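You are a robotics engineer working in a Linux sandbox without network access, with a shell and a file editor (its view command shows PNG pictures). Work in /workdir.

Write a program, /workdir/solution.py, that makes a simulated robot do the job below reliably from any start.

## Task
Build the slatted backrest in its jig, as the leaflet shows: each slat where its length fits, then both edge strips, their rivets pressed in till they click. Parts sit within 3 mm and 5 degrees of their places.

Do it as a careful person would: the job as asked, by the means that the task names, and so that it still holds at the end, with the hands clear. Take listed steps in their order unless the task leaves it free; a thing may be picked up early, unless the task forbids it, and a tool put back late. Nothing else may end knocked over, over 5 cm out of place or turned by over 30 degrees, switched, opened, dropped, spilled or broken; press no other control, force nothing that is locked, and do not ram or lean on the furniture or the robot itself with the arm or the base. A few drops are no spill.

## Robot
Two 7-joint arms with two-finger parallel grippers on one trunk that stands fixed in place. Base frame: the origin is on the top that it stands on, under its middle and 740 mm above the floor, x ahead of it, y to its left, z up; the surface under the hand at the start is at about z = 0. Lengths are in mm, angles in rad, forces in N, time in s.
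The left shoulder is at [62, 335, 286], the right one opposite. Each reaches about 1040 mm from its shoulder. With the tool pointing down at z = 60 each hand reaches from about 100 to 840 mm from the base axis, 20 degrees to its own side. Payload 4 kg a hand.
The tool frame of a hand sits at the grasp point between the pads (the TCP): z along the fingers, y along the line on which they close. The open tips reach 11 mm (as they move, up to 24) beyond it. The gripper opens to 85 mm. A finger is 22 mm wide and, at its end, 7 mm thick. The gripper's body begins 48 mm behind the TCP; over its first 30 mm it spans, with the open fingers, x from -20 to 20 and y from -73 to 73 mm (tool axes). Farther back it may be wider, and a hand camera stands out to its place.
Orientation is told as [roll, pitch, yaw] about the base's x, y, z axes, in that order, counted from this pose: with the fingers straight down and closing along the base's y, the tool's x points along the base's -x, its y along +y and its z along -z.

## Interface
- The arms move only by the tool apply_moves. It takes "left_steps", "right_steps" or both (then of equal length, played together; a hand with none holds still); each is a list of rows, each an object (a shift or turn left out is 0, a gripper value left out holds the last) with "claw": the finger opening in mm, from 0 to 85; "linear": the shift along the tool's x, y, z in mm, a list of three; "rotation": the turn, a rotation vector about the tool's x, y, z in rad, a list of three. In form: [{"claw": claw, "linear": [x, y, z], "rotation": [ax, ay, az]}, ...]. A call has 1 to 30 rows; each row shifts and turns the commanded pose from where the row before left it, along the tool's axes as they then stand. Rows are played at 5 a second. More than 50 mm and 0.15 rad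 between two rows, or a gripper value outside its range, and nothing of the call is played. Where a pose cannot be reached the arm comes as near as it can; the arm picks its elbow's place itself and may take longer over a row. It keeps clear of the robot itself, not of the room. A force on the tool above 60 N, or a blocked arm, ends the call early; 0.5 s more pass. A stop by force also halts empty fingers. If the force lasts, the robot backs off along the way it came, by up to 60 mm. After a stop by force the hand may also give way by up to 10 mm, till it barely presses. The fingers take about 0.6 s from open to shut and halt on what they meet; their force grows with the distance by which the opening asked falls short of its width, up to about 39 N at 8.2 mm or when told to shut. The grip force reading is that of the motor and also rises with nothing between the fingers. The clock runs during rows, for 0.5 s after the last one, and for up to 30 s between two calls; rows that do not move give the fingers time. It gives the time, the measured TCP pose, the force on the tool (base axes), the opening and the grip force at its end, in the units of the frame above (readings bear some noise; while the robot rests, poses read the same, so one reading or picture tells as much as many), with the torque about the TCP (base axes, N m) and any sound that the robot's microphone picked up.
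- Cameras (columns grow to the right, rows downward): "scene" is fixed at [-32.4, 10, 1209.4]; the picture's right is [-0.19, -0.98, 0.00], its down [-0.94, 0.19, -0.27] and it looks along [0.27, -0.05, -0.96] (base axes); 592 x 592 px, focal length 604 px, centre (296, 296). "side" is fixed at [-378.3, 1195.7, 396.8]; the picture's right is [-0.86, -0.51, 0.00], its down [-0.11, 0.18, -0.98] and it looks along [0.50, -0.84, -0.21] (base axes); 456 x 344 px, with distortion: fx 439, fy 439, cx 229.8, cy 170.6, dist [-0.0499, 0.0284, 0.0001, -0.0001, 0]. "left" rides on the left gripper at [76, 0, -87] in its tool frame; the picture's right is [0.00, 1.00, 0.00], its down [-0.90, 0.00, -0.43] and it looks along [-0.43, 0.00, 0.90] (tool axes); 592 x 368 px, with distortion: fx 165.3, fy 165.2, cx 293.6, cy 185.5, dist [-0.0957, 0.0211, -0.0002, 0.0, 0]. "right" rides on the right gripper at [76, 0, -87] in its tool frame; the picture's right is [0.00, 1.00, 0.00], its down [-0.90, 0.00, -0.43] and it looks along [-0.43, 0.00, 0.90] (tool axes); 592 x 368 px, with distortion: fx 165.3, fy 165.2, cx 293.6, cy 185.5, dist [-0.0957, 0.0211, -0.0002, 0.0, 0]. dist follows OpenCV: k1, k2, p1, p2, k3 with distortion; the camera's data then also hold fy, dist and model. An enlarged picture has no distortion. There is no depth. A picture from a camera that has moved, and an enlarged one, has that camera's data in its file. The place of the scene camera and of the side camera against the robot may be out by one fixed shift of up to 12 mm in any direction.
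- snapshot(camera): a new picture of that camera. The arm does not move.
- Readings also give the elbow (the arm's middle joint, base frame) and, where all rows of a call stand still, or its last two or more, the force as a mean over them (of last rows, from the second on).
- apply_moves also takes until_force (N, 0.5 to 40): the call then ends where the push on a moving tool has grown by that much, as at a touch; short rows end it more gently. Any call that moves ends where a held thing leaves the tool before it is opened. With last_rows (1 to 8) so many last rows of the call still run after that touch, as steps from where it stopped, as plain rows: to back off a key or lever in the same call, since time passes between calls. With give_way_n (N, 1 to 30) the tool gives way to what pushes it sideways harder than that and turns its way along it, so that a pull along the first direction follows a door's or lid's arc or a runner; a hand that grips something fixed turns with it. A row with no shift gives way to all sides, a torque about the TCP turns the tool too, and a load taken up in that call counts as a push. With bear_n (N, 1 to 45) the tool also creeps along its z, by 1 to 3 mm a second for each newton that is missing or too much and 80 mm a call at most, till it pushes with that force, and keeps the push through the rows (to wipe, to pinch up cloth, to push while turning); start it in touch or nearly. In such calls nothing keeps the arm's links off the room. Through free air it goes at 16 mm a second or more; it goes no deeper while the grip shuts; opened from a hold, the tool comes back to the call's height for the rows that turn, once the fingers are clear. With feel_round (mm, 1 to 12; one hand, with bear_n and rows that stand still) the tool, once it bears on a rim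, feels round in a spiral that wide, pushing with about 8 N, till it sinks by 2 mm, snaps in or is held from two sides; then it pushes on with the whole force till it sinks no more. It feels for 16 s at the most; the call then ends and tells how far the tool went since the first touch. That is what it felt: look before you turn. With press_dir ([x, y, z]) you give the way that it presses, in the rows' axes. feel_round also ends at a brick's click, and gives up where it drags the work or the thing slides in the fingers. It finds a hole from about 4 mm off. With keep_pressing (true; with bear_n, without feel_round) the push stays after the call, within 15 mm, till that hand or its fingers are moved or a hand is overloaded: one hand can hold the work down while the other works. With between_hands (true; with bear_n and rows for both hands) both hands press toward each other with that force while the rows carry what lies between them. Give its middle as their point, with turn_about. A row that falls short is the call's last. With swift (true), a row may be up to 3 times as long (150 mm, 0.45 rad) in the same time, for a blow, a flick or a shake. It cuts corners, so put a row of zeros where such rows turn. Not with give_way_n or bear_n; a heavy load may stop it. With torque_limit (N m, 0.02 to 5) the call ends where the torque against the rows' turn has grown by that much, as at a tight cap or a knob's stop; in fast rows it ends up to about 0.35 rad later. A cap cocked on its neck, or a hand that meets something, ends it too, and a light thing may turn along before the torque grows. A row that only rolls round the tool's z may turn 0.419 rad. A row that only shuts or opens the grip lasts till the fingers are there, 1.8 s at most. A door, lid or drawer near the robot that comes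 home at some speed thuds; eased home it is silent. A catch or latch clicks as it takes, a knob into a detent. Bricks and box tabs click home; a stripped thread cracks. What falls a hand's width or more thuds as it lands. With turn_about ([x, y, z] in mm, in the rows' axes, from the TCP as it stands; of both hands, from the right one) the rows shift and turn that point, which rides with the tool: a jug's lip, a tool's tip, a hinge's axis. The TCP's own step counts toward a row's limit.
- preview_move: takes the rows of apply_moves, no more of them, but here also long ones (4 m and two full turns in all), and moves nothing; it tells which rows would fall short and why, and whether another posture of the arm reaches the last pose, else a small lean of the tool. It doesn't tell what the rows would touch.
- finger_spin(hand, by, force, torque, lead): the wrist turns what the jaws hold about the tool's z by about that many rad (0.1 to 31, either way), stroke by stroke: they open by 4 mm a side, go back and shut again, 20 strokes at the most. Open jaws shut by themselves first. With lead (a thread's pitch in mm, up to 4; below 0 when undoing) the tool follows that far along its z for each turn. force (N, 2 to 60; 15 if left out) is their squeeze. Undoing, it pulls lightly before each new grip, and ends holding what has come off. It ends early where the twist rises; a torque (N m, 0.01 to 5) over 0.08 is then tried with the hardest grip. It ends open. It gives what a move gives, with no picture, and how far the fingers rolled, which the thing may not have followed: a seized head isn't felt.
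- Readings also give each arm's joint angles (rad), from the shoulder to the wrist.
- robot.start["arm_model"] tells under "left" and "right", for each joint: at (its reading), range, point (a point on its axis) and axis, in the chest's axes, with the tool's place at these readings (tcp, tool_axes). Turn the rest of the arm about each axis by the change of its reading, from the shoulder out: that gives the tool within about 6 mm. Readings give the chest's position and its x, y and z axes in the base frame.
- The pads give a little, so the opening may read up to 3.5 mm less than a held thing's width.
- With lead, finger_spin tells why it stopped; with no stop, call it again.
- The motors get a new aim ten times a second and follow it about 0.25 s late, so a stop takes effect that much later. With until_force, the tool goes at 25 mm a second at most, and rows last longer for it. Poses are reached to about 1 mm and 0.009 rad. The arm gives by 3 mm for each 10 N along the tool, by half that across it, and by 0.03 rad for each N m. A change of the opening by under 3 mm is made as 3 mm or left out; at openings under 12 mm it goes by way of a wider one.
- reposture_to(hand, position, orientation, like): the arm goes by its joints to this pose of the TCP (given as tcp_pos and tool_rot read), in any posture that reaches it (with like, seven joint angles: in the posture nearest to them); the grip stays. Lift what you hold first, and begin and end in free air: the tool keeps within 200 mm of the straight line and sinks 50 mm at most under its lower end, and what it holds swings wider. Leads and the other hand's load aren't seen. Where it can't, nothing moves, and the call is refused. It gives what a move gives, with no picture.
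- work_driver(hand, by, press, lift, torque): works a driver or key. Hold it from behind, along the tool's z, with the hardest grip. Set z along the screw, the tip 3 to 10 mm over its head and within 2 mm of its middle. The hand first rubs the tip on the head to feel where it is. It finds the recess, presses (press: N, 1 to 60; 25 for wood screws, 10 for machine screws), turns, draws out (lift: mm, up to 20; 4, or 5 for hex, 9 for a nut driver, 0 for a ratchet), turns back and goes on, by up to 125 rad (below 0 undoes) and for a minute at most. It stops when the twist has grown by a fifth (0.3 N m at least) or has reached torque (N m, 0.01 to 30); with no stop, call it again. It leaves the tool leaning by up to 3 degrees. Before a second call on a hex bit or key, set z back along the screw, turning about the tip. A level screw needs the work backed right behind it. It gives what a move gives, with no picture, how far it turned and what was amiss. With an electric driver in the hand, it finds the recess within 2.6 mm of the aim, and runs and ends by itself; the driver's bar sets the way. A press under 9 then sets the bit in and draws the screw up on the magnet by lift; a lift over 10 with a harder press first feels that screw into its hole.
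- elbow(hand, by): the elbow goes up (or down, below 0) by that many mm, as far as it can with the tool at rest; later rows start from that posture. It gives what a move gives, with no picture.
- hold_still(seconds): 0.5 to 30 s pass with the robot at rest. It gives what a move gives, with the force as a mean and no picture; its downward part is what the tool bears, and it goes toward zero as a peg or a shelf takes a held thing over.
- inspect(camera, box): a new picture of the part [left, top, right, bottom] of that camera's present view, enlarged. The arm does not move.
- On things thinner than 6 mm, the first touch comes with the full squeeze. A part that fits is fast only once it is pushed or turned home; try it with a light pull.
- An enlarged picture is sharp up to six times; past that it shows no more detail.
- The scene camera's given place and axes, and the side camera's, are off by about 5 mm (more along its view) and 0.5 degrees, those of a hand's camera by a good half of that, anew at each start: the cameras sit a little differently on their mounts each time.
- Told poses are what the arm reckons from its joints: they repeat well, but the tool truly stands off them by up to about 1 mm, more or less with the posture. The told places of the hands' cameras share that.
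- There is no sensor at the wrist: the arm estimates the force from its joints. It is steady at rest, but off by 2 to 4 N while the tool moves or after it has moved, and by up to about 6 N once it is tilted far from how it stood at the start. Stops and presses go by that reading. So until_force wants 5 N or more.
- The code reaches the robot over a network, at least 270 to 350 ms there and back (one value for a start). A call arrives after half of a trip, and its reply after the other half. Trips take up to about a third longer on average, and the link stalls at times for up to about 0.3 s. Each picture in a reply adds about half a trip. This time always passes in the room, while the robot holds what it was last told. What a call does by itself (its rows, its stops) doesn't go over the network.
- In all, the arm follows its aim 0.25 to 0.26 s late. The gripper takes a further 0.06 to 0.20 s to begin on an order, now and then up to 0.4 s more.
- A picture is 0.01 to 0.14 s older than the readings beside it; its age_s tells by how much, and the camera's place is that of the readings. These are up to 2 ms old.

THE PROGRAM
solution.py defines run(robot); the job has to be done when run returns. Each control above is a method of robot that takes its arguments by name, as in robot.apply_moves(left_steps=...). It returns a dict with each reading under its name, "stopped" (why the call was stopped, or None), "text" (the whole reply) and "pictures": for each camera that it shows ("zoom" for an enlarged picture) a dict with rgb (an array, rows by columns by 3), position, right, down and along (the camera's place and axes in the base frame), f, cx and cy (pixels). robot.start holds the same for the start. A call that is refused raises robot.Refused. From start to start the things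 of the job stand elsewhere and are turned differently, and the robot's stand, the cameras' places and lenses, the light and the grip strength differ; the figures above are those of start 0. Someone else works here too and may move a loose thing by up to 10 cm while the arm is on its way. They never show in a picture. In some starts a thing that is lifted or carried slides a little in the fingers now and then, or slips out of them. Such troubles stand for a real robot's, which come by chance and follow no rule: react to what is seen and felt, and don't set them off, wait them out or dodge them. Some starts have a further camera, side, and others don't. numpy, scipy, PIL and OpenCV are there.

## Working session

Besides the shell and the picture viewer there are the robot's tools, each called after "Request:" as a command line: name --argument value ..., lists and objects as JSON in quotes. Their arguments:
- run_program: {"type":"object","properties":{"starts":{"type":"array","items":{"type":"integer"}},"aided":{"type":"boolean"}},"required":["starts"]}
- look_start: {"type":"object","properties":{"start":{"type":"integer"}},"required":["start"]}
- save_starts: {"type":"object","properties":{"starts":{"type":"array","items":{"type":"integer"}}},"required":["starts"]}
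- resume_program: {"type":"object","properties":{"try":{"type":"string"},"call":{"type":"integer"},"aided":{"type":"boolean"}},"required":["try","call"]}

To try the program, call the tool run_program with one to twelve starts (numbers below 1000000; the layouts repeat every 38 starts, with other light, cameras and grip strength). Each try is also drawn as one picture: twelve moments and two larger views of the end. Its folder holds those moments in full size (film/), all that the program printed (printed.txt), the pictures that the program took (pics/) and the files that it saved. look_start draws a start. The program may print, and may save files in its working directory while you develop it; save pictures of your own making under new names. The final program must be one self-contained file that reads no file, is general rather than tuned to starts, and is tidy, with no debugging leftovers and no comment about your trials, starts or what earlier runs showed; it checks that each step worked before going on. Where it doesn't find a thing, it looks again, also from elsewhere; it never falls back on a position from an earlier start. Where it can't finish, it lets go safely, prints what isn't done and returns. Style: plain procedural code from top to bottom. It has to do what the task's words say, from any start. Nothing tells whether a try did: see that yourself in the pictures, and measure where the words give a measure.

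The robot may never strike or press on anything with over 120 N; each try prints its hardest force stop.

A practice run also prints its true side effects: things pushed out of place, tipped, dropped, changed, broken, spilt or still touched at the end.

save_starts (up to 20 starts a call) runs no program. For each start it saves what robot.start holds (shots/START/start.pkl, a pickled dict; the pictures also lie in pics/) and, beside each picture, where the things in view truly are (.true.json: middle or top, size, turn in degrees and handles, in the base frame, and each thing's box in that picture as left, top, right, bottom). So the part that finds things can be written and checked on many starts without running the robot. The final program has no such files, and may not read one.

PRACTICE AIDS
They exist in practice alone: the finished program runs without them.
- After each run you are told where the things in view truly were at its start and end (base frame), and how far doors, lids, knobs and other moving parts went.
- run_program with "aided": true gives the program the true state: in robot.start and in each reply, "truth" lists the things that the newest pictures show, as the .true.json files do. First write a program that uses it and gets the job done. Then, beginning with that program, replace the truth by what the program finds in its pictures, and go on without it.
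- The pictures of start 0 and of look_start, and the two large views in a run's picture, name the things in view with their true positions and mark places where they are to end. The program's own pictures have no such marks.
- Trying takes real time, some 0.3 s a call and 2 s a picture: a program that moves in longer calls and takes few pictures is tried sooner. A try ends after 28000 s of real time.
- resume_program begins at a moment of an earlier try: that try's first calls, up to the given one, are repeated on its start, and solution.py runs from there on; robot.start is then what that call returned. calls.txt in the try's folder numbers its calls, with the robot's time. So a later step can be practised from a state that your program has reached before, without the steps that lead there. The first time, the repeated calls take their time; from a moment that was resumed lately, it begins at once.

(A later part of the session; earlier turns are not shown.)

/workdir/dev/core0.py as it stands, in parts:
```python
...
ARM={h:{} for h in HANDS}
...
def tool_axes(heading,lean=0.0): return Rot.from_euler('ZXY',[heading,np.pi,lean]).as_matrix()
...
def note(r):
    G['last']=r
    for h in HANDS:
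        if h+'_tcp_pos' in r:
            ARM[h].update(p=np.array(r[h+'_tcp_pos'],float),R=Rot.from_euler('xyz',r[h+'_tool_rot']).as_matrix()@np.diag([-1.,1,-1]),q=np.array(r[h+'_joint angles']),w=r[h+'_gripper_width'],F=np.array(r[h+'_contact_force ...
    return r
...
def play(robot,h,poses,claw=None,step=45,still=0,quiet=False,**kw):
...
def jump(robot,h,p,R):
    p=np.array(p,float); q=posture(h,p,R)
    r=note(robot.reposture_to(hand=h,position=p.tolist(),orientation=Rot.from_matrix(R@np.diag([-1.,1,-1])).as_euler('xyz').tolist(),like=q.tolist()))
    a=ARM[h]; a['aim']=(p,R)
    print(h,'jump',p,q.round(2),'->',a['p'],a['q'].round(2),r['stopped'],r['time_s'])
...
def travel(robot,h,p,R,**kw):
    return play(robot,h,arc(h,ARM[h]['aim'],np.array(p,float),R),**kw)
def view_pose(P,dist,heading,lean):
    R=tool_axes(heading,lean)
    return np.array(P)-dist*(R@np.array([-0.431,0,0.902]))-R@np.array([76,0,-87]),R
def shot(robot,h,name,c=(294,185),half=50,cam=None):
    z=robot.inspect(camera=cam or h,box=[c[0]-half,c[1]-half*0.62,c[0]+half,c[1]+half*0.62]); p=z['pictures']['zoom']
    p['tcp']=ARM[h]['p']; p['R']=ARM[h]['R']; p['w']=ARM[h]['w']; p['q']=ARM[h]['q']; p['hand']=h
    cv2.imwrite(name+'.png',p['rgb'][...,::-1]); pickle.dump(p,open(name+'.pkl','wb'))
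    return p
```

Request:
run_program --starts '[0,2,3,14]' --aided true

```text
start 0: the program ran to its end; ended at 79 s after 41 calls; force stops 0; side effects: br slat6 is still touched; picture: runs/010_start0/film.png
truly, at the start (base frame, mm): back slat middle [370.0, 209.0, 14.0], turned 0.0 degrees; back slat middle [363.0, 254.0, 14.0], turned -3.0 degrees; back slat middle [362.0, 321.0, 14.0], turned 2.0 degrees; back slat middle [356.0, 360.0, 14.0], turned 0.0 degrees; back slat middle [356.0, -290.0, 14.0], turned 0.0 degrees; back slat middle [339.0, -340.0, 14.0], turned -3.0 degrees; back slat middle [331.0, -401.0, 14.0], turned 0.0 degrees; edge strip middle [419.0, 425.0, 4.0], turned -78.0 degrees; edge strip middle [423.0, -502.0, 4.0], turned 121.0 degrees; push rivet middle [161.0, -254.0, 8.0], turned 143.0 degrees; push rivet middle [261.0, -265.0, 6.0], turned 45.0 degrees; push rivet middle [313.0, -213.0, 6.0], turned -47.0 degrees; push rivet middle [217.0, -235.0, 6.0], turned 130.0 degrees; leaflet middle [668.0, 67.0, 133.0], turned -90.0 degrees; backrest frame middle [361.0, -15.0, 19.0], turned -90.0 degrees
truly, at the end (base frame, mm): back slat middle [370.0, 209.0, 14.0], turned 0.0 degrees; back slat middle [363.0, 254.0, 14.0], turned -3.0 degrees; back slat middle [362.0, 321.0, 14.0], turned 2.0 degrees; back slat middle [356.0, 360.0, 14.0], turned 0.0 degrees; back slat middle [444.0, -18.0, 43.0], turned 90.0 degrees; back slat middle [339.0, -340.0, 14.0], turned -3.0 degrees; back slat middle [331.0, -401.0, 14.0], turned 0.0 degrees; edge strip middle [419.0, 425.0, 4.0], turned -78.0 degrees; edge strip middle [423.0, -502.0, 4.0], turned 121.0 degrees; push rivet middle [161.0, -254.0,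 8.0], turned 143.0 degrees; push rivet middle [261.0, -265.0, 6.0], turned 44.0 degrees; push rivet middle [313.0, -213.0, 6.0], turned -47.0 degrees; push rivet middle [217.0, -235.0, 6.0], turned 130.0 degrees; backrest frame middle [361.0, -15.0, 19.0], turned -90.0 degrees; leaflet middle [668.0, 67.0, 133.0], turned -90.0 degrees; arm pad middle [326.0, 520.0, 14.0], turned -90.0 degrees
[ 0.7 -0.5  0.8] w 33.5 q [ 0.13  0.42 -0.    2.26  0.    0.46 -0.13] None t 17.0
right go [ 366.  -290.    44.7] err [0.3 0.  0.2] [-2.  4.  2.] F [-0.3  0.1  1.8] w 33.5 q [ 0.13  0.52  0.    2.29  0.    0.34 -0.13] None t 18.4
right go [ 366.  -290.    44.7] err [ 0.1 -0.2  0.3] [-2.  4.  2.] F [0.3 0.4 4.1] w 20.0 q [ 0.13  0.52  0.    2.3   0.    0.33 -0.13] None t 20.3
    [] 39.2 [-0.09, 0.29, 0.11]
right go [ 366. -290.   95.] err [-0.2  0.3  0.3] [-2.  4.  2.] F [ 0.1 -0.6 -0.1] w 20.0 q [ 0.13  0.37 -0.    2.25  0.    0.52 -0.13] None t 21.7
    [] 39.0 [0.06, -0.05, 0.12]
right go [445.   -5.   96.6] err [-0.3  0.4 -1.1] [2. 2. 2.] F [ 0.  -0.1  0.2] w 20.0 q [ 0.45  0.73 -0.41  1.59  0.35  0.89  0.59] None t 25.8
    [] 38.8 [0.08, -0.16, 0.08]
right go [445.   -5.   73.6] err [-0.7  0.3 -1.1] [ 2. -0. -0.] F [0.4 0.2 1.2] w 20.0 q [ 0.56  0.74 -0.23  1.62  0.21  0.81  0.7 ] None t 28.5
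    [] 38.7 [-0.05, 0.07, 0.19]
   =>  0 0 [ 0.    0.4  -0.65] [-0.2, 0.09, 0.08] [-0.9 -0.7  4.7] [-2.   0.  -0.2]
   =>  -0.7 0 [-0.4   0.5  -0.65] [-0.42, 0.21, 0.11] [ 0.2 -0.5  5.1] [ 2.  -0.  -0.2]
   =>  -1.4 0 [-0.7   0.4  -0.85] [-0.4, 0.09, 0.16] [-0.1  0.2  4.9] [ 4.  -0.  -0.2]
   =>  -2.1 0 [-1.7   0.6  -0.65] [0.16, 0.08, 0.45] [1.5 0.4 3.4] [ 5.   -2.    1.79]
['time_s: 55.9', "right joints allow a turn about the tool's z of: [4.712, -2.967]", "stopped in row 7 (right hand): the force on the tool changed by as much as was asked; the commanded pose now lies on the row's line, as far along as the tool got"]
   =>  0.7 0 [0.   0.4  6.25] [0.23, -0.17, 0.24] [-0.5  0.1  1.3] [ 5.   -0.01 -4.2 ]
   =>  -0.7 0.8 [ 0.2   0.9  -0.85] [-0.4, -0.12, 0.08] [-0.5  0.5  4.5] [1.99 2.01 5.8 ]
['time_s: 66.6', "right joints allow a turn about the tool's z of: [4.712, -2.967]", "stopped in row 10 (right hand): the force on the tool changed by as much as was asked; the commanded pose now lies on the row's line, as far along as the tool got"]
   =>  -0.7 -0.8 [ 0.2  -0.4   3.25] [-0.26, -0.06, 0.13] [-0.3  0.2  0.8] [-15.99  -4.04   4.83]
   =>  -0.7 1.6 [-0.4   0.4  -0.85] [0.36, 0.07, 0.24] [-0.1 -1.6  4.9] [14.    5.   -0.17]
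['time_s: 77.4', "right joints allow a turn about the tool's z of: [4.712, -2.967]", "stopped in row 9 (right hand): the force on the tool changed by as much as was asked; the commanded pose now lies on the row's line, as far along as the tool got"]
   =>  -0.7 -1.6 [-0.8  -1.9   3.25] [-0.16, -0.04, 0.18] [-0.2  0.2  2.6] [ 2.   3.  -0.2]

start 2: the program ran to its end; ended at 69 s after 41 calls; force stops 0; side effects: br slat6 is still touched; picture: runs/010_start2/film.png
truly, at the start (base frame, mm): back slat middle [384.0, 206.0, 14.0], turned 0.0 degrees; back slat middle [328.0, 256.0, 14.0], turned 1.0 degrees; back slat middle [280.0, 300.0, 14.0], turned -1.0 degrees; back slat middle [354.0, 364.0, 14.0], turned 4.0 degrees; back slat middle [388.0, -292.0, 14.0], turned -180.0 degrees; back slat middle [356.0, -340.0, 14.0], turned 0.0 degrees; back slat middle [404.0, -400.0, 14.0], turned 171.0 degrees; edge strip middle [353.0, 435.0, 4.0], turned -81.0 degrees; edge strip middle [439.0, -534.0, 4.0], turned 107.0 degrees; push rivet middle [169.0, -21.0, 8.0], turned -151.0 degrees; push rivet middle [127.0, -82.0, 8.0], turned -115.0 degrees; push rivet middle [156.0, -203.0, 8.0], turned -114.0 degrees; push rivet middle [313.0, -214.0, 6.0], turned -91.0 degrees; backrest frame middle [361.0, -15.0, 19.0], turned -90.0 degrees; leaflet middle [648.0, -20.0, 133.0], turned -96.0 degrees
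truly, at the end (base frame, mm): back slat middle [384.0, 206.0, 14.0], turned 0.0 degrees; back slat middle [328.0, 256.0, 14.0], turned 1.0 degrees; back slat middle [280.0, 300.0, 14.0], turned -1.0 degrees; back slat middle [354.0, 364.0, 14.0], turned 4.0 degrees; back slat middle [444.0, -16.0, 39.0], turned 90.0 degrees; back slat middle [356.0, -340.0, 14.0], turned 0.0 degrees; back slat middle [404.0, -400.0, 14.0], turned 171.0 degrees; edge strip middle [353.0, 435.0, 4.0], turned -81.0 degrees; edge strip middle [439.0, -534.0, 4.0], turned 107.0 degrees; push rivet middle [169.0, -21.0, 8.0], turned -151.0 degrees; push rivet middle [127.0, -82.0, 8.0], turned -115.0 degrees; push rivet middle [156.0, -203.0, 8.0], turned -114.0 degrees; push rivet middle [313.0, -214.0, 6.0], turned -91.0 degrees; backrest frame middle [361.0, -15.0, 19.0], turned -90.0 degrees; leaflet middle [648.0, -20.0, 133.0], turned -96.0 degrees; arm pad middle [326.0, 520.0, 14.0], turned -90.0 degrees
r along as the tool got"]
   =>  -0.7 0 [-0.2  -0.1   2.85] [0.2, 0.08, 0.22] [ 0.6 -1.1  2.2] [ 0.01 -5.    3.8 ]
['time_s: 38.4', "right joints allow a turn about the tool's z of: [4.887, -2.967]", "stopped in row 7 (right hand): the force on the tool changed by as much as was asked; the commanded pose now lies on the row's line, as far along as the tool got"]
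   =>  -1.4 0 [-1.1  -0.1   7.35] [-0.02, 0.19, 0.08] [-0.4 -0.8  0.2] [ 3.02  5.99 -7.19]
['time_s: 43.4', "right joints allow a turn about the tool's z of: [4.887, -2.967]", "stopped in row 10 (right hand): the force on the tool changed by as much as was asked; the commanded pose now lies on the row's line, as far along as the tool got"]
   =>  -2.1 0 [-2.2  -0.2   3.15] [0.14, 0.08, 0.11] [ 1.2 -1.1  1.2] [ 1.01 -9.    1.79]
['time_s: 47.6', "right joints allow a turn about the tool's z of: [4.712, -2.967]", "stopped in row 4 (right hand): the force on the tool changed by as much as was asked; the commanded pose now lies on the row's line, as far along as the tool got"]
   =>  0.7 0 [ 0.2   0.9  10.75] [-0.1, 0.19, 0.02] [ 0.1 -0.1  0.6] [-2.    2.    1.79]
['time_s: 52.1', "right joints allow a turn about the tool's z of: [4.887, -2.967]", "stopped in row 7 (right hand): the force on the tool changed by as much as was asked; the commanded pose now lies on the row's line, as far along as the tool got"]
   =>  -0.7 0.8 [-0.7   0.7   7.15] [-0.01, -0.17, 0.04] [-1.5 -0.4  0.1] [ 4.   2.  -0.2]
['time_s: 57.1', "right joints allow a turn about the tool's z of: [4.887, -2.967]", "stopped in row 9 (right hand): the force on the tool changed by as much as was asked; the commanded pose now lies on the row's line, as far along as the tool got"]
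   =>  -0.7 -0.8 [-0.5  -1.    2.95] [0.17, 0.03, 0.2] [-0.3 -1.9  1.2] [-10.    0.   -0.2]
['time_s: 61.8', "right joints allow a turn about the tool's z of: [4.887, -2.967]", "stopped in row 7 (right hand): the force on the tool changed by as much as was asked; the commanded pose now lies on the row's line, as far along as the tool got"]
   =>  -0.7 1.6 [0.   1.6  7.15] [0.0, 0.03, 0.12] [ 0.4 -0.4  1.3] [11.   -1.   -0.21]
['time_s: 66.8', "right joints allow a turn about the tool's z of: [4.887, -2.967]", "stopped in row 9 (right hand): the force on the tool changed by as much as was asked; the commanded pose now lies on the row's line, as far along as the tool got"]
   =>  -0.7 -1.6 [-1.2  -1.3   3.05] [0.2, -0.16, 0.15] [-0.6 -1.5  1. ] [-6.    2.   -0.21]

start 3: the program ran to its end; ended at 74 s after 41 calls; force stops 0; side effects: br slat6 is still touched; picture: runs/010_start3/film.png
truly, at the start (base frame, mm): back slat middle [356.0, 210.0, 14.0], turned 0.0 degrees; back slat middle [323.0, 247.0, 14.0], turned 0.0 degrees; back slat middle [310.0, 299.0, 14.0], turned 7.0 degrees; back slat middle [409.0, 360.0, 14.0], turned -3.0 degrees; back slat middle [369.0, -288.0, 14.0], turned 3.0 degrees; back slat middle [300.0, -340.0, 14.0], turned -175.0 degrees; back slat middle [357.0, -402.0, 14.0], turned 2.0 degrees; edge strip middle [398.0, 439.0, 4.0], turned -97.0 degrees; edge strip middle [490.0, -471.0, 4.0], turned 85.0 degrees; push rivet middle [234.0, -537.0, 8.0], turned 143.0 degrees; push rivet middle [124.0, -170.0, 8.0], turned -136.0 degrees; push rivet middle [154.0, -224.0, 8.0], turned -163.0 degrees; push rivet middle [461.0, -214.0, 8.0], turned -53.0 degrees; backrest frame middle [361.0, -15.0, 19.0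], turned -90.0 degrees; leaflet middle [662.0, 16.0, 133.0], turned -91.0 degrees
truly, at the end (base frame, mm): back slat middle [356.0, 210.0, 14.0], turned 0.0 degrees; back slat middle [323.0, 247.0, 14.0], turned 0.0 degrees; back slat middle [310.0, 299.0, 14.0], turned 7.0 degrees; back slat middle [409.0, 360.0, 14.0], turned -3.0 degrees; back slat middle [444.0, -17.0, 42.0], turned 90.0 degrees; back slat middle [300.0, -340.0, 14.0], turned -175.0 degrees; back slat middle [357.0, -402.0, 14.0], turned 2.0 degrees; edge strip middle [398.0, 439.0, 4.0], turned -97.0 degrees; edge strip middle [490.0, -471.0, 4.0], turned 85.0 degrees; push rivet middle [234.0, -537.0, 8.0], turned 143.0 degrees; push rivet middle [124.0, -170.0, 8.0], turned -136.0 degrees; push rivet middle [154.0, -224.0, 8.0], turned -163.0 degrees; push rivet middle [461.0, -214.0, 8.0], turned -53.0 degrees; backrest frame middle [360.0, -16.0, 19.0], turned -90.0 degrees; leaflet middle [662.0, 16.0, 133.0], turned -91.0 degrees; arm pad middle [326.0, 520.0, 14.0], turned -90.0 degrees
0.2, -0.05, -0.08]
right go [445.   -5.   73.6] err [ 0.1  0.1 -1.2] [ 2.  2. -0.] F [-0.1 -0.8 -1.2] w 20.0 q [ 0.56  0.74 -0.22  1.61  0.2   0.81  0.7 ] None t 27.3
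    [] 39.3 [0.25, -0.13, -0.01]
   =>  0 0 [-0.1  -0.1  -0.85] [-0.12, -0.16, 0.02] [-0.7  0.1  4.6] [ 4.  -0.  -0.2]
['time_s: 38.0', "right joints allow a turn about the tool's z of: [4.712, -2.967]", "stopped in row 10 (right hand): the force on the tool changed by as much as was asked; the commanded pose now lies on the row's line, as far along as the tool got"]
   =>  -0.7 0 [-0.7   0.3  -0.75] [0.12, -0.02, 0.08] [0.8 0.4 2.1] [ 2.   2.  -0.2]
['time_s: 43.8', "right joints allow a turn about the tool's z of: [4.712, -2.967]", "stopped in row 10 (right hand): the force on the tool changed by as much as was asked; the commanded pose now lies on the row's line, as far along as the tool got"]
   =>  -1.4 0 [-0.8   0.   -0.85] [0.06, -0.06, 0.02] [ 0.3 -0.2  0.8] [ 0.   0.  -0.2]
['time_s: 48.4', "right joints allow a turn about the tool's z of: [4.712, -2.967]", "stopped in row 6 (right hand): the force on the tool changed by as much as was asked; the commanded pose now lies on the row's line, as far along as the tool got"]
   =>  -2.1 0 [-2.8  -0.4   7.25] [0.51, -0.38, 0.02] [-0.8 -0.8  1.6] [ 0.   0.  -0.2]
['time_s: 52.5', "right joints allow a turn about the tool's z of: [4.712, -2.967]", "stopped in row 6 (right hand): the force on the tool changed by as much as was asked; the commanded pose now lies on the row's line, as far along as the tool got"]
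   =>  0.7 0 [0.5  0.   6.85] [-0.11, -0.14, 0.07] [0.  0.9 0.5] [ 0.   0.  -0.2]
['time_s: 56.8', "right joints allow a turn about the tool's z of: [4.712, -2.967]", "stopped in row 7 (right hand): the force on the tool changed by as much as was asked; the commanded pose now lies on the row's line, as far along as the tool got"]
   =>  -0.7 0.8 [-0.6   1.3   5.25] [0.14, -0.22, -0.1] [-0.8  0.  -1.7] [ 0.   0.  -0.2]
   =>  -0.7 -0.8 [-0.2  -0.8  -0.65] [-0.13, -0.03, 0.19] [-0.9  0.3  3. ] [-7.    0.01 -2.2 ]
['time_s: 67.3', "right joints allow a turn about the tool's z of: [4.712, -2.967]", "stopped in row 10 (right hand): the force on the tool changed by as much as was asked; the commanded pose now lies on the row's line, as far along as the tool got"]
   =>  -0.7 1.6 [-0.1   1.7   3.75] [0.13, -0.1, 0.0] [-0.1 -0.3  1. ] [ 4.  -0.  -2.2]
   =>  -0.7 -1.6 [-0.8  -1.2  -1.15] [-0.32, -0.07, 0.03] [0.  1.6 3.2] [-15.    -1.98  -2.19]

start 14: the program ran to its end; ended at 79 s after 41 calls; force stops 0; side effects: br slat6 is still touched; picture: runs/010_start14/film.png
truly, at the start (base frame, mm): back slat middle [246.0, 205.0, 14.0], turned 12.0 degrees; back slat middle [461.0, 271.0, 14.0], turned 0.0 degrees; back slat middle [356.0, 310.0, 14.0], turned 0.0 degrees; back slat middle [369.0, 353.0, 14.0], turned 3.0 degrees; back slat middle [362.0, -290.0, 14.0], turned 0.0 degrees; back slat middle [340.0, -341.0, 14.0], turned -6.0 degrees; back slat middle [356.0, -390.0, 14.0], turned 0.0 degrees; edge strip middle [244.0, 408.0, 4.0], turned -94.0 degrees; edge strip middle [336.0, -434.0, 4.0], turned -91.0 degrees; push rivet middle [401.0, -204.0, 10.0], turned -126.0 degrees; push rivet middle [203.0, -159.0, 10.0], turned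 -165.0 degrees; push rivet middle [397.0, -489.0, 8.0], turned 43.0 degrees; push rivet middle [128.0, -72.0, 8.0], turned -142.0 degrees; backrest frame middle [361.0, -15.0, 19.0], turned -90.0 degrees; leaflet middle [642.0, -50.0, 133.0], turned -85.0 degrees; arm pad middle [326.0, 520.0, 14.0], turned -90.0 degrees
truly, at the end (base frame, mm): back slat middle [246.0, 205.0, 14.0], turned 12.0 degrees; back slat middle [461.0, 271.0, 14.0], turned 0.0 degrees; back slat middle [356.0, 310.0, 14.0], turned 0.0 degrees; back slat middle [369.0, 353.0, 14.0], turned 3.0 degrees; back slat middle [444.0, -17.0, 43.0], turned 90.0 degrees; back slat middle [340.0, -341.0, 14.0], turned -6.0 degrees; back slat middle [356.0, -390.0, 14.0], turned 0.0 degrees; edge strip middle [244.0, 408.0, 4.0], turned -94.0 degrees; edge strip middle [336.0, -434.0, 4.0], turned -91.0 degrees; push rivet middle [401.0, -204.0, 10.0], turned -126.0 degrees; push rivet middle [203.0, -159.0, 10.0], turned -165.0 degrees; push rivet middle [397.0, -489.0, 8.0], turned 43.0 degrees; push rivet middle [128.0, -72.0, 8.0], turned -142.0 degrees; backrest frame middle [360.0, -16.0, 19.0], turned -90.0 degrees; leaflet middle [642.0, -50.0, 133.0], turned -85.0 degrees; arm pad middle [326.0, 520.0, 14.0], turned -90.0 degrees
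3 0.5 0.9] w 33.6 q [ 0.12  0.42 -0.    2.25  0.    0.46 -0.13] None t 17.0
right go [ 372.  -290.    44.7] err [ 0.1  0.3 -0.7] [-0. -2. -2.] F [0.9 0.3 1.3] w 33.6 q [ 0.12  0.52 -0.    2.28  0.    0.34 -0.13] None t 18.4
right go [ 372.  -290.    44.7] err [ 0.1  0.3 -0.4] [-0. -2. -2.] F [ 1.  -0.1  0.5] w 20.0 q [ 0.12  0.52 -0.    2.28  0.    0.34 -0.13] None t 20.1
    [] 41.8 [-0.04, 0.09, 0.11]
right go [ 372. -290.   95.] err [0.5 0.2 0.5] [-0. -4. -2.] F [ 0.2  0.3 -1.9] w 20.0 q [ 0.12  0.38 -0.    2.24  0.    0.52 -0.13] None t 21.5
    [] 41.3 [-0.09, 0.01, -0.02]
right go [445.   -5.   96.6] err [ 0.6  0.2 -0.9] [4. 3. 2.] F [ 0.2 -0.3 -0.6] w 20.0 q [ 0.44  0.73 -0.41  1.59  0.34  0.89  0.59] None t 25.4
    [] 41.4 [0.0, -0.01, 0.12]
right go [445.   -5.   73.6] err [ 0.2  0.3 -0.6] [-3.  2. -0.] F [0.8 0.9 0.4] w 20.0 q [ 0.55  0.74 -0.25  1.61  0.23  0.82  0.68] None t 28.1
    [] 41.0 [-0.2, 0.08, 0.14]
   =>  0 0 [ 0.4   0.2  -1.15] [-0.13, 0.06, 0.1] [ 0.3 -0.6  3.9] [ 2.   4.  -0.2]
   =>  -0.7 0 [-0.2   0.4  -1.25] [0.26, -0.05, 0.15] [-0.1 -1.7  3.7] [ 0.   2.  -0.2]
['time_s: 44.9', "right joints allow a turn about the tool's z of: [4.712, -2.967]", "stopped in row 10 (right hand): the force on the tool changed by as much as was asked; the commanded pose now lies on the row's line, as far along as the tool got"]
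   =>  -1.4 0 [-1.    0.3  -1.25] [0.13, 0.14, 0.12] [ 0.8 -0.2  0.5] [-2.    2.   -0.21]
   =>  -2.1 0 [-1.5  -0.1  -1.15] [-0.42, -0.21, 0.11] [2.2 0.8 4.1] [-0.  -9.  -0.2]
['time_s: 55.5', "right joints allow a turn about the tool's z of: [4.712, -2.967]", "stopped in row 9 (right hand): the force on the tool changed by as much as was asked; the commanded pose now lies on the row's line, as far along as the tool got"]
   =>  0.7 0 [0.6  0.2  3.55] [0.09, 0.07, 0.06] [ 1.1 -1.   0. ] [ 6.99 -5.01 -2.22]
   =>  -0.7 0.8 [-0.4   0.1  -1.35] [-0.41, -0.04, 0.14] [-0.4  0.4  3.8] [-14.     3.02  -2.22]
   =>  -0.7 -0.8 [-0.3  -1.   -1.25] [-0.2, 0.07, 0.15] [0.2 0.  3.6] [-10.     4.01  -1.22]
['time_s: 71.7', "right joints allow a turn about the tool's z of: [4.712, -2.967]", "stopped in row 10 (right hand): the force on the tool changed by as much as was asked; the commanded pose now lies on the row's line, as far along as the tool got"]
   =>  -0.7 1.6 [-0.4   1.5   3.15] [0.12, -0.07, 0.01] [-0.4 -0.9  1.9] [ 0.   4.  -0.2]
   =>  -0.7 -1.6 [-0.7  -1.5  -1.15] [-0.47, 0.04, 0.11] [-0.3  2.6  3.8] [-12.     2.    -0.22]
```

```bash
cd /workdir; python3 -c "
import cv2,numpy as np
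a=[cv2.imread(f'runs/010_start14/a{i}.png')[:368] for i in (2,3,4)]+[cv2.imread(f'runs/010_start2/a{i}.png')[:368] for i in (2,3,5)]
cv2.imwrite('view/a.png',np.vstack([np.hstack(a[:3]),np.hstack(a[3:])]))"
```

```text
(no output)
```

View /workdir/view/a.png

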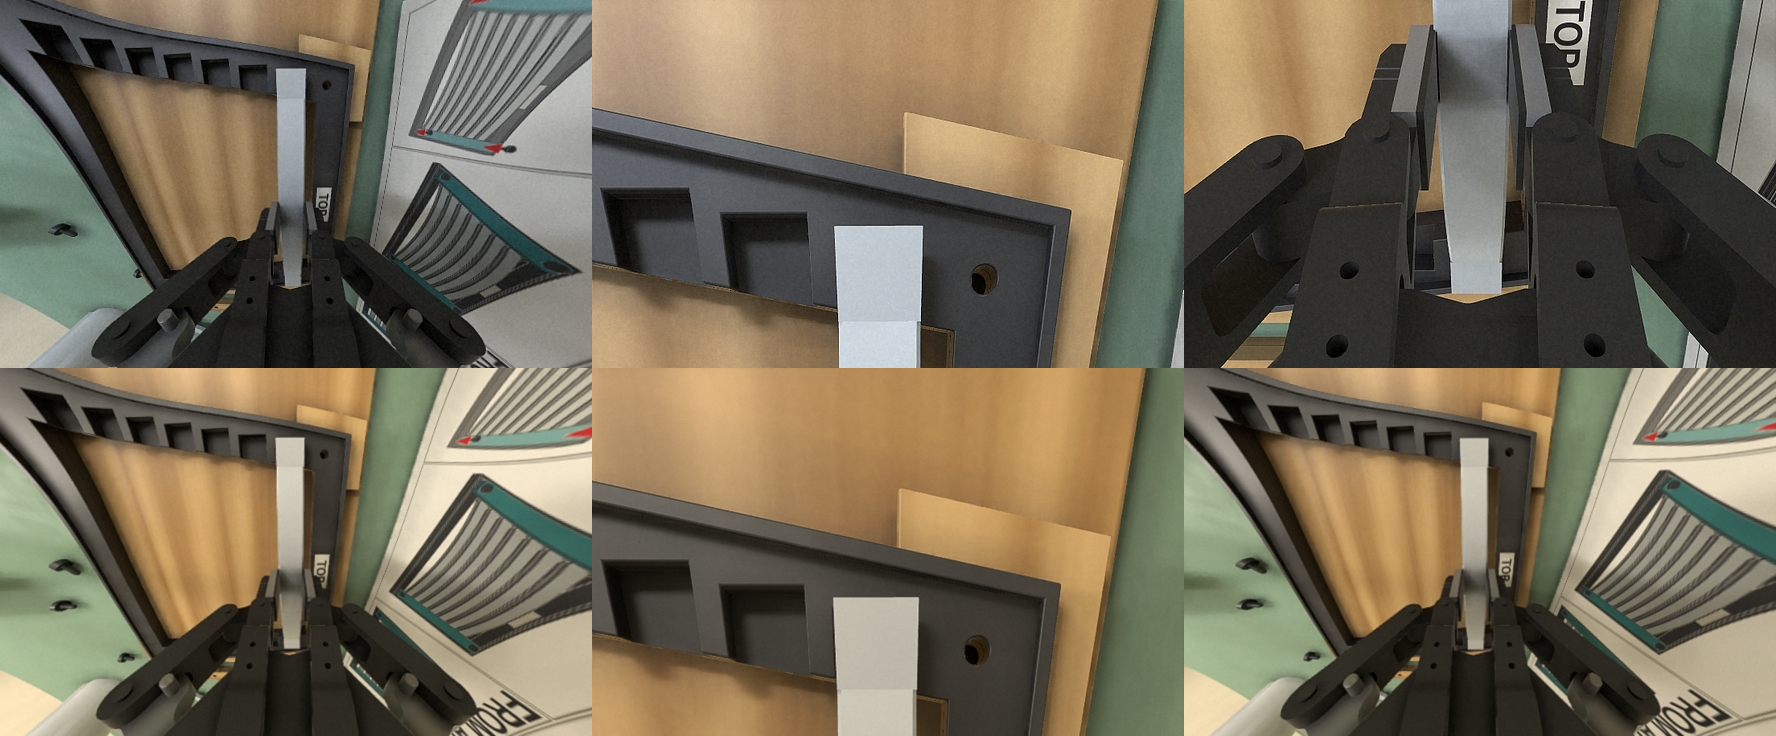

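```bash
cd /workdir; python3 dev/geo2.py | sed -n 3,6p; cp dev/core0.py solution.py; cat >> solution.py <<'E'
def say(r): print('   ',[l for l in r['text'].split('\n') if not l.startswith(('left_','right_','chest','time','right joints'))],r['right_grasp_force'],r['right_wrist_torque'])
def wide(robot,h,name):
    p=robot.snapshot(camera=h)['pictures'][h]; p['tcp']=ARM[h]['p']; p['R']=ARM[h]['R']; p['w']=ARM[h]['w']
    cv2.imwrite(name+'.png',p['rgb'][...,::-1]); pickle.dump(p,open(name+'.pkl','wb'))
def run(robot):
    np.set_printoptions(precision=2,suppress=True,linewidth=170)
    note(robot.start); h='right'
    a=np.radians(-1.2); c=np.array([336,-434])+10*np.array([np.cos(a),np.sin(a)])
    R=tool_axes(a)
    jump(robot,'left',(330,430,330),tool_axes(0)); jump(robot,h,(*c,110),R)
    play(robot,h,[((*c,70),R)],claw=36,still=2)
    play(robot,h,[((*c,28),R)],step=15)
    say(play(robot,h,[((*c,28),R)],claw=0,still=2))
    say(play(robot,h,[((*c,85),R)],step=20))
    a=np.radians(9.66); R=tool_axes(a); P=np.array([361+10*np.cos(a),-140+10*np.sin(a),28+24.2])
    say(travel(robot,h,P+[0,0,30],R))
    say(play(robot,h,[(P+[0,0,6],R)],step=15))
    wide(robot,h,'b0'); shot(robot,h,'b1',(294,70),90); shot(robot,h,'b2',(294,250),90)
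    say(play(robot,h,[(P+[0,0,-3],R)],step=1.5,until_force=6))
    p=ARM[h]['p']
    say(play(robot,h,[(p,R)],claw=28,still=2))
    say(play(robot,h,[(p+[0,0,50],R)],step=20))
    wide(robot,h,'b3')
    hole=np.array([472,-121.1,31.6]); p,R=view_pose(hole,150,0.2,0.3); travel(robot,h,p,R); shot(robot,h,'b4')
    hole=np.array([250,-158.9,31.6]); p,R=view_pose(hole+[30,0,0],170,0.6,0.); travel(robot,h,p,R); shot(robot,h,'b5',half=80)
E
```

```text
res 0.23 [ 335.86 -433.38   -0.01  123.18   11.78    7.29  112.75    3.5 ] +- [0.07 0.04 0.   0.08 0.04 0.08 0.07 0.03]
[ 395.75 -484.75    6.26] [ 402.58 -499.95    6.96] 16.677400065965124
res 0.4 [ 395.73 -485.06    6.9    -1.15   -0.05    7.42    2.84    6.     16.01    0.      2.  ] +- [0.05 0.08 0.13 0.   0.01 0.03 0.03 1.   0.08 1.   0.19]
head top [ 391.81 -477.6     7.3 ] [ 391.97 -477.41    7.1 ]
```

Request:
run_program --starts '[14]' --aided true

```text
start 14: the program ran to its end; ended at 35 s after 19 calls; force stops 0; side effects: none; picture: runs/011_start14/film.png
truly, at the start (base frame, mm): back slat middle [246.0, 205.0, 14.0], turned 12.0 degrees; back slat middle [461.0, 271.0, 14.0], turned 0.0 degrees; back slat middle [356.0, 310.0, 14.0], turned 0.0 degrees; back slat middle [369.0, 353.0, 14.0], turned 3.0 degrees; back slat middle [362.0, -290.0, 14.0], turned 0.0 degrees; back slat middle [340.0, -341.0, 14.0], turned -6.0 degrees; back slat middle [356.0, -390.0, 14.0], turned 0.0 degrees; edge strip middle [244.0, 408.0, 4.0], turned -94.0 degrees; edge strip middle [336.0, -434.0, 4.0], turned -91.0 degrees; push rivet middle [401.0, -204.0, 10.0], turned -126.0 degrees; push rivet middle [203.0, -159.0, 10.0], turned -165.0 degrees; push rivet middle [397.0, -489.0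, 8.0], turned 43.0 degrees; push rivet middle [128.0, -72.0, 8.0], turned -142.0 degrees; backrest frame middle [361.0, -15.0, 19.0], turned -90.0 degrees; leaflet middle [642.0, -50.0, 133.0], turned -85.0 degrees; arm pad middle [326.0, 520.0, 14.0], turned -90.0 degrees
truly, at the end (base frame, mm): back slat middle [246.0, 205.0, 14.0], turned 12.0 degrees; back slat middle [461.0, 271.0, 14.0], turned 0.0 degrees; back slat middle [356.0, 310.0, 14.0], turned 0.0 degrees; back slat middle [369.0, 353.0, 14.0], turned 3.0 degrees; back slat middle [362.0, -290.0, 14.0], turned 0.0 degrees; back slat middle [340.0, -341.0, 14.0], turned -6.0 degrees; back slat middle [356.0, -390.0, 14.0], turned 0.0 degrees; edge strip middle [244.0, 408.0, 4.0], turned -94.0 degrees; edge strip middle [361.0, -140.0, 28.0], turned -80.0 degrees; push rivet middle [401.0, -204.0, 10.0], turned -126.0 degrees; push rivet middle [203.0, -159.0, 10.0], turned -165.0 degrees; push rivet middle [397.0, -489.0, 8.0], turned 43.0 degrees; push rivet middle [128.0, -72.0, 8.0], turned -142.0 degrees; backrest frame middle [361.0, -15.0, 19.0], turned -90.0 degrees; arm pad middle [326.0, 520.0, 14.0], turned -90.0 degrees; cross screwdriver middle [500.0, 627.0, 101.0], turned -90.0 degrees
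6.3 -434.2  110. ] [-0.36  0.33 -0.    2.24 -0.    0.57  0.34] None 14.1
right go [ 346.  -434.2   70. ] err [-0.4  0.1  0.3] [0. 2. 2.] F [1.5 0.3 0.5] w 36.4 q [-0.35  0.44  0.    2.29 -0.    0.42  0.34] None t 15.5
right go [ 346.  -434.2   28. ] err [ 0.1  0.  -0.1] [0. 2. 2.] F [ 1.3 -0.4  0.6] w 36.4 q [-0.35  0.56  0.    2.32 -0.    0.26  0.34] None t 17.0
right go [ 346.  -434.2   28. ] err [-0.1  0.1 -0.1] [0. 2. 2.] F [1.  0.1 1.5] w 23.6 q [-0.35  0.56  0.    2.32 -0.    0.26  0.34] None t 18.6
    [] 41.9 [-0.02, 0.04, 0.21]
right go [ 346.  -434.2   85. ] err [-0.2  0.4  0.5] [0. 2. 2.] F [ 0.6 -0.2 -2.2] w 23.6 q [-0.35  0.39  0.    2.27  0.    0.48  0.33] None t 20.0
    [] 42.1 [-0.1, -0.01, -0.06]
right go [ 370.9 -138.3   82.2] err [-1.  -0.5 -0.4] [ 3. -2.  2.] F [ 1.6 -1.7  0.3] w 23.6 q [ 0.53  0.48 -0.02  2.1   0.01  0.55 -0.39] None t 22.9
    [] 41.7 [0.27, 0.15, 0.02]
right go [ 370.9 -138.3   58.2] err [-0.4 -0.1  0.1] [-2. -4.  2.] F [ 1.1 -0.4  0.3] w 23.6 q [ 0.55  0.55 -0.01  2.11  0.02  0.48 -0.4 ] None t 24.1
    [] 41.5 [-0.01, 0.05, 0.18]
right go [ 370.9 -138.3   49.2] err [0.1 0.6 2.8] [-3. -2.  2.] F [0.4 0.6 1.2] w 23.6 q [ 0.55  0.56 -0.01  2.11  0.02  0.47 -0.4 ] stopped in row 6 (right hand): the force on the tool changed by as much as was asked; the commanded pose now lies on the row's line, as far along as the tool got t 27.6
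['time_s: 27.6', "right joints allow a turn about the tool's z of: [3.84, -4.538]", "stopped in row 6 (right hand): the force on the tool changed by as much as was asked; the commanded pose now lies on the row's line, as far along as the tool got"]
    ["stopped in row 6 (right hand): the force on the tool changed by as much as was asked; the commanded pose now lies on the row's line, as far along as the tool got"] 41.2 [-0.13, 0.06, 0.11]
right go [ 371.  -137.7   52. ] err [ 0.  -0.1 -0.1] [-3.  6. -0.] F [1.5 0.4 0.9] w 28.4 q [ 0.54  0.56 -0.02  2.11  0.02  0.48 -0.4 ] None t 29.0
    [] 0.0 [-0.11, 0.14, -0.01]
right go [ 371.  -137.7  102. ] err [-0.3 -0.7  0.8] [-3.  6. -0.] F [ 1.1  0.  -1.8] w 28.4 q [ 0.53  0.44 -0.02  2.06  0.01  0.64 -0.39] None t 30.4
    [] 0.1 [-0.07, 0.08, -0.14]
right go [ 447.4 -126.1   74.4] err [-0.5 -1.6 -0.2] [ 2.  9. -2.] F [-0.7 -0.8  1.3] w 28.4 q [ 0.64  0.52  0.13  2.15  0.15  0.2  -0.48] None t 32.4
right go [ 277.7 -160.4   97.9] err [-0.  -0.5  0.9] [-1. -3.  1.] F [ 1.2 -0.1  0.2] w 28.4 q [ 0.51  0.32 -0.18  2.34  0.13  0.49 -0.19] None t 34.5
```

```bash
cd /workdir; python3 -c "
import cv2,numpy as np
a=[cv2.imread(f'runs/011_start14/b{i}.png')[:368] for i in range(6)]
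cv2.imwrite('view/a.png',np.vstack([np.hstack(a[:3]),np.hstack(a[3:])]))"; tail -2 runs/011_start14/calls.txt
```

```text
18 34.5 s apply_moves
19 34.9 s inspect
```

View /workdir/view/a.png

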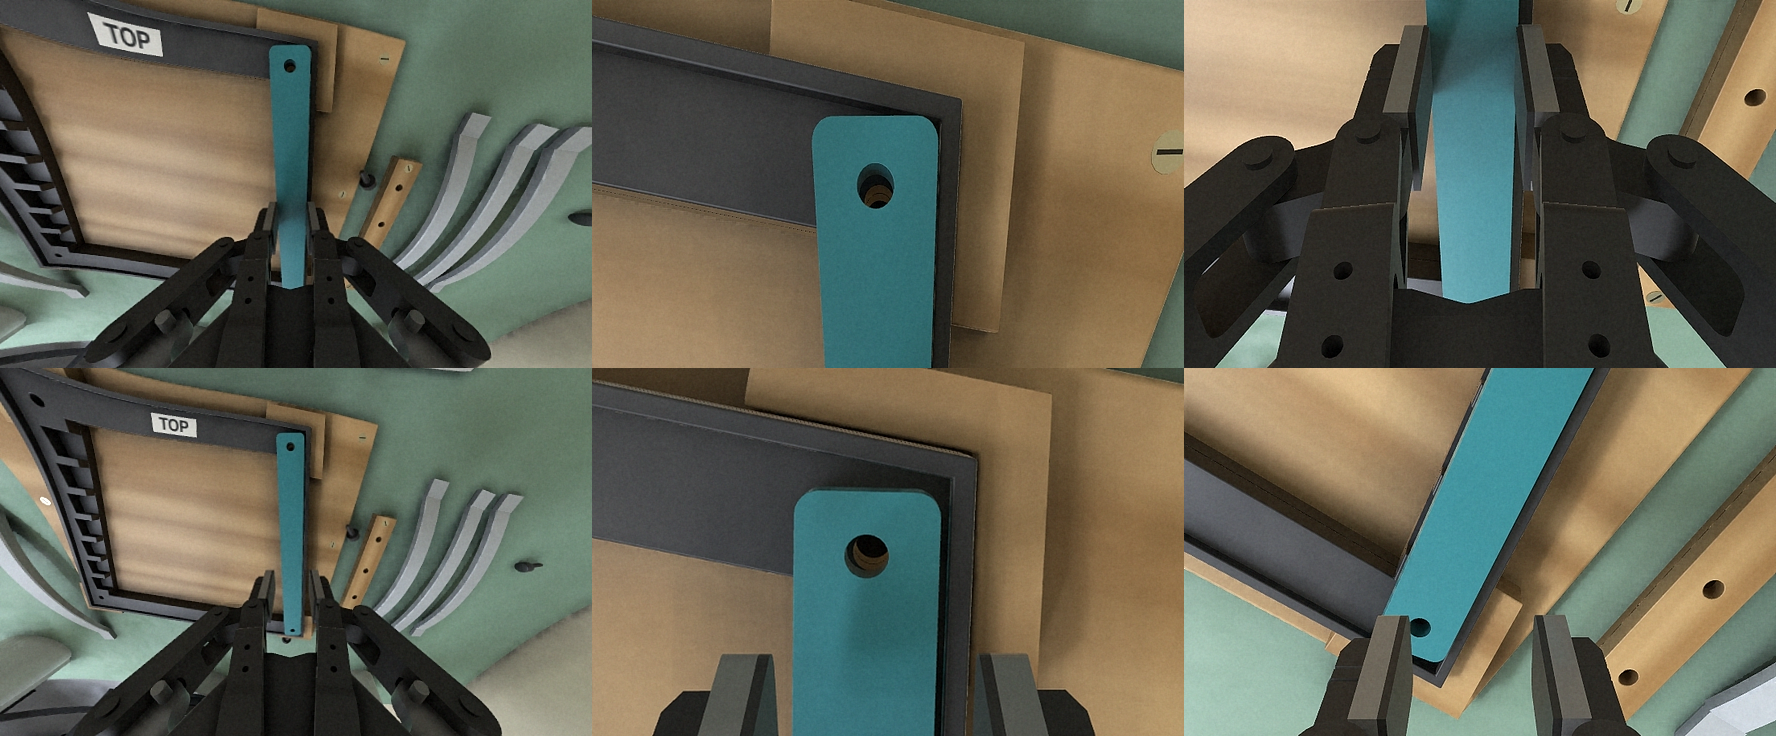

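```bash
cd /workdir; cp dev/core0.py solution.py; cat >> solution.py <<'E'
def say(r): print('   ',[l for l in r['text'].split('\n') if not l.startswith(('left_','right_','chest','time','right joints'))],r['right_grasp_force'],r['right_wrist_torque'])
def wide(robot,h,name):
    p=robot.snapshot(camera=h)['pictures'][h]; p['tcp']=ARM[h]['p']; p['R']=ARM[h]['R']; p['w']=ARM[h]['w']
    cv2.imwrite(name+'.png',p['rgb'][...,::-1]); pickle.dump(p,open(name+'.pkl','wb'))
def run(robot):
    np.set_printoptions(precision=2,suppress=True,linewidth=170)
    note(robot.hold_still(seconds=0.5)); h='right'; ARM[h]['aim']=(ARM[h]['p'],ARM[h]['R']); Z=np.array([0,0,1.])
    R=tool_axes(-1.15); c=np.array([394.5,-482.3,26.3])
    travel(robot,h,c+70*Z,R,claw=28,quiet=True); note(robot.elbow(hand=h,by=200))
    play(robot,h,[(c+20*Z,R),(c,R)],step=15); shot(robot,h,'c0',(294,200),60)
    say(play(robot,h,[(c,R)],claw=0,still=2))
    play(robot,h,[(c+50*Z,R)],step=20,quiet=True); shot(robot,h,'c1',(294,200),60)
    R=tool_axes(0); c=np.array([480,-560,26.3])
    travel(robot,h,c+50*Z,R,quiet=True); note(robot.elbow(hand=h,by=200))
    play(robot,h,[(c+10*Z,R),(c,R)],step=10)
    play(robot,h,[(c,R)],claw=28,still=2,quiet=True)
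    play(robot,h,[(c+40*Z,R)],step=20,quiet=True); shot(robot,h,'c2',(294,160),60)
    R=tool_axes(0,np.radians(60)); g=np.array([-5.0,0,24.4-3]); H=np.array([480,-560,7.2]); p=H-R@g
    travel(robot,h,p+40*Z,R); shot(robot,h,'c3',(294,250),60)
    play(robot,h,[(p+8*Z,R),(p,R)],step=8); shot(robot,h,'c4',(294,200),60)
    say(play(robot,h,[(p,R)],claw=0,still=2))
    play(robot,h,[(p+60*Z,R)],step=20,quiet=True); shot(robot,h,'c5',(294,200),50)
    hole=np.array([472,-121.1,31.6]); R=tool_axes(np.pi/2+0.3,np.radians(-30)); p=hole+19*Z-R@g
    travel(robot,h,p+40*Z,R); note(robot.elbow(hand=h,by=200))
    play(robot,h,[(p+5*Z,R)],step=12); shot(robot,h,'c6',(294,200),50)
    say(play(robot,h,[(p-7.5*Z,R)],step=1.2,until_force=6)); shot(robot,h,'c7',(294,200),50)
    print(ARM[h]['p']-p)
E
```

```text
(no output)
```

Request:
resume_program --try "011_start14" --call 19 --aided true

```text
start 14: the program ran to its end; ended at 78 s after 27 calls; force stops 0; side effects: none; picture: runs/012_start14/film.png
truly, at the start (base frame, mm): back slat middle [246.0, 205.0, 14.0], turned 12.0 degrees; back slat middle [461.0, 271.0, 14.0], turned 0.0 degrees; back slat middle [356.0, 310.0, 14.0], turned 0.0 degrees; back slat middle [369.0, 353.0, 14.0], turned 3.0 degrees; back slat middle [362.0, -290.0, 14.0], turned 0.0 degrees; back slat middle [340.0, -341.0, 14.0], turned -6.0 degrees; back slat middle [356.0, -390.0, 14.0], turned 0.0 degrees; edge strip middle [244.0, 408.0, 4.0], turned -94.0 degrees; edge strip middle [336.0, -434.0, 4.0], turned -91.0 degrees; push rivet middle [401.0, -204.0, 10.0], turned -126.0 degrees; push rivet middle [203.0, -159.0, 10.0], turned -165.0 degrees; push rivet middle [397.0, -489.0, 8.0], turned 43.0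 degrees; push rivet middle [128.0, -72.0, 8.0], turned -142.0 degrees; backrest frame middle [361.0, -15.0, 19.0], turned -90.0 degrees; leaflet middle [642.0, -50.0, 133.0], turned -85.0 degrees; arm pad middle [326.0, 520.0, 14.0], turned -90.0 degrees
truly, at the end (base frame, mm): back slat middle [246.0, 205.0, 14.0], turned 12.0 degrees; back slat middle [461.0, 271.0, 14.0], turned 0.0 degrees; back slat middle [356.0, 310.0, 14.0], turned 0.0 degrees; back slat middle [369.0, 353.0, 14.0], turned 3.0 degrees; back slat middle [362.0, -290.0, 14.0], turned 0.0 degrees; back slat middle [340.0, -341.0, 14.0], turned -6.0 degrees; back slat middle [356.0, -390.0, 14.0], turned 0.0 degrees; edge strip middle [244.0, 408.0, 4.0], turned -94.0 degrees; edge strip middle [361.0, -140.0, 28.0], turned -80.0 degrees; push rivet middle [401.0, -204.0, 10.0], turned -126.0 degrees; push rivet middle [203.0, -159.0, 10.0], turned -165.0 degrees; push rivet middle [514.0, -560.0, 6.0], turned 12.0 degrees; push rivet middle [128.0, -72.0, 8.0], turned -142.0 degrees; backrest frame middle [361.0, -15.0, 19.0], turned -90.0 degrees; leaflet middle [642.0, -50.0, 133.0], turned -85.0 degrees; arm pad middle [326.0, 520.0, 14.0], turned -90.0 degrees
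mething outside); the commanded pose is now the measured one']
right go [ 464.  -560.    22.2] err [ 22.5 -23.9  46.4] [-36. 486.  20.] F [ 0.2 -2.5  0.7] w 28.0 q [-1.19  0.74 -0.6   2.12 -0.09 -0.04  0.94] stopped in row 2 (right hand): the arm was blocked (upper arm on something outside); the commanded pose is now the measured one t 60.0
['time_s: 60.0', "right joints allow a turn about the tool's z of: [5.411, -3.665]", 'the right upper arm leant on something, up to 50 N', 'hardest press of base, trunk or arm so far: 60 N', 'stops so far: 2', 'stopped in row 2 (right hand): the arm was blocked (upper arm on something outside); the commanded pose is now the measured one']
right go [ 464.  -560.    22.2] err [ 26.  -21.7  49.6] [-54. 471.  29.] F [-1.7 -2.7 -0.2] w 0.0 q [-1.19  0.74 -0.61  2.13 -0.09 -0.07  0.94] stopped in row 2 (right hand): the arm was blocked (upper arm on something outside); the commanded pose is now the measured one t 61.6
['time_s: 61.6', "right joints allow a turn about the tool's z of: [5.585, -3.665]", 'the right upper arm leant on something, up to 41 N', 'hardest press of base, trunk or arm so far: 60 N', 'stops so far: 3', 'stopped in row 2 (right hand): the arm was blocked (upper arm on something outside); the commanded pose is now the measured one']
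    ['the right upper arm leant on something, up to 41 N', 'hardest press of base, trunk or arm so far: 60 N', 'stops so far: 3', 'stopped in row 2 (right hand): the arm was blocked (upper arm on something outside); the commanded pose is now the measured one'] 33.5 [0.22, -0.14, 0.15]
['time_s: 63.5', "right joints allow a turn about the tool's z of: [5.585, -3.665]", 'the right upper arm leant on something, up to 53 N', 'hardest press of base, trunk or arm so far: 60 N', 'stops so far: 4', 'stopped in row 2 (right hand): the arm was blocked (upper arm on something outside); the commanded pose is now the measured one']
right go [ 467.6 -106.7  106.6] err [-0.6  0.6 -0.7] [-3.  2.  0.] F [ 0.6  0.2 -2. ] w 0.0 q [ 0.63  0.79 -0.27  1.56  0.68  1.22  0.64] None t 70.4
right go [ 467.6 -106.7   71.6] err [-0.5 -0.4 -0.3] [-3.  4.  1.] F [0.1 1.1 0. ] w 0.0 q [ 0.78  0.82 -0.02  1.58  0.54  1.08  0.73] None t 73.4
right go [ 467.6 -106.7   59.1] err [-0.3  0.1 -0.5] [-0.  3.  2.] F [ 0.4  0.9 -0.5] w 0.0 q [ 0.78  0.84 -0.02  1.59  0.55  1.05  0.71] None t 76.9
    ['hardest press of base, trunk or arm so far: 60 N', 'stops so far: 4'] 34.1 [-0.27, -0.03, 0.24]
[-0.26  0.14 -8.03]
```

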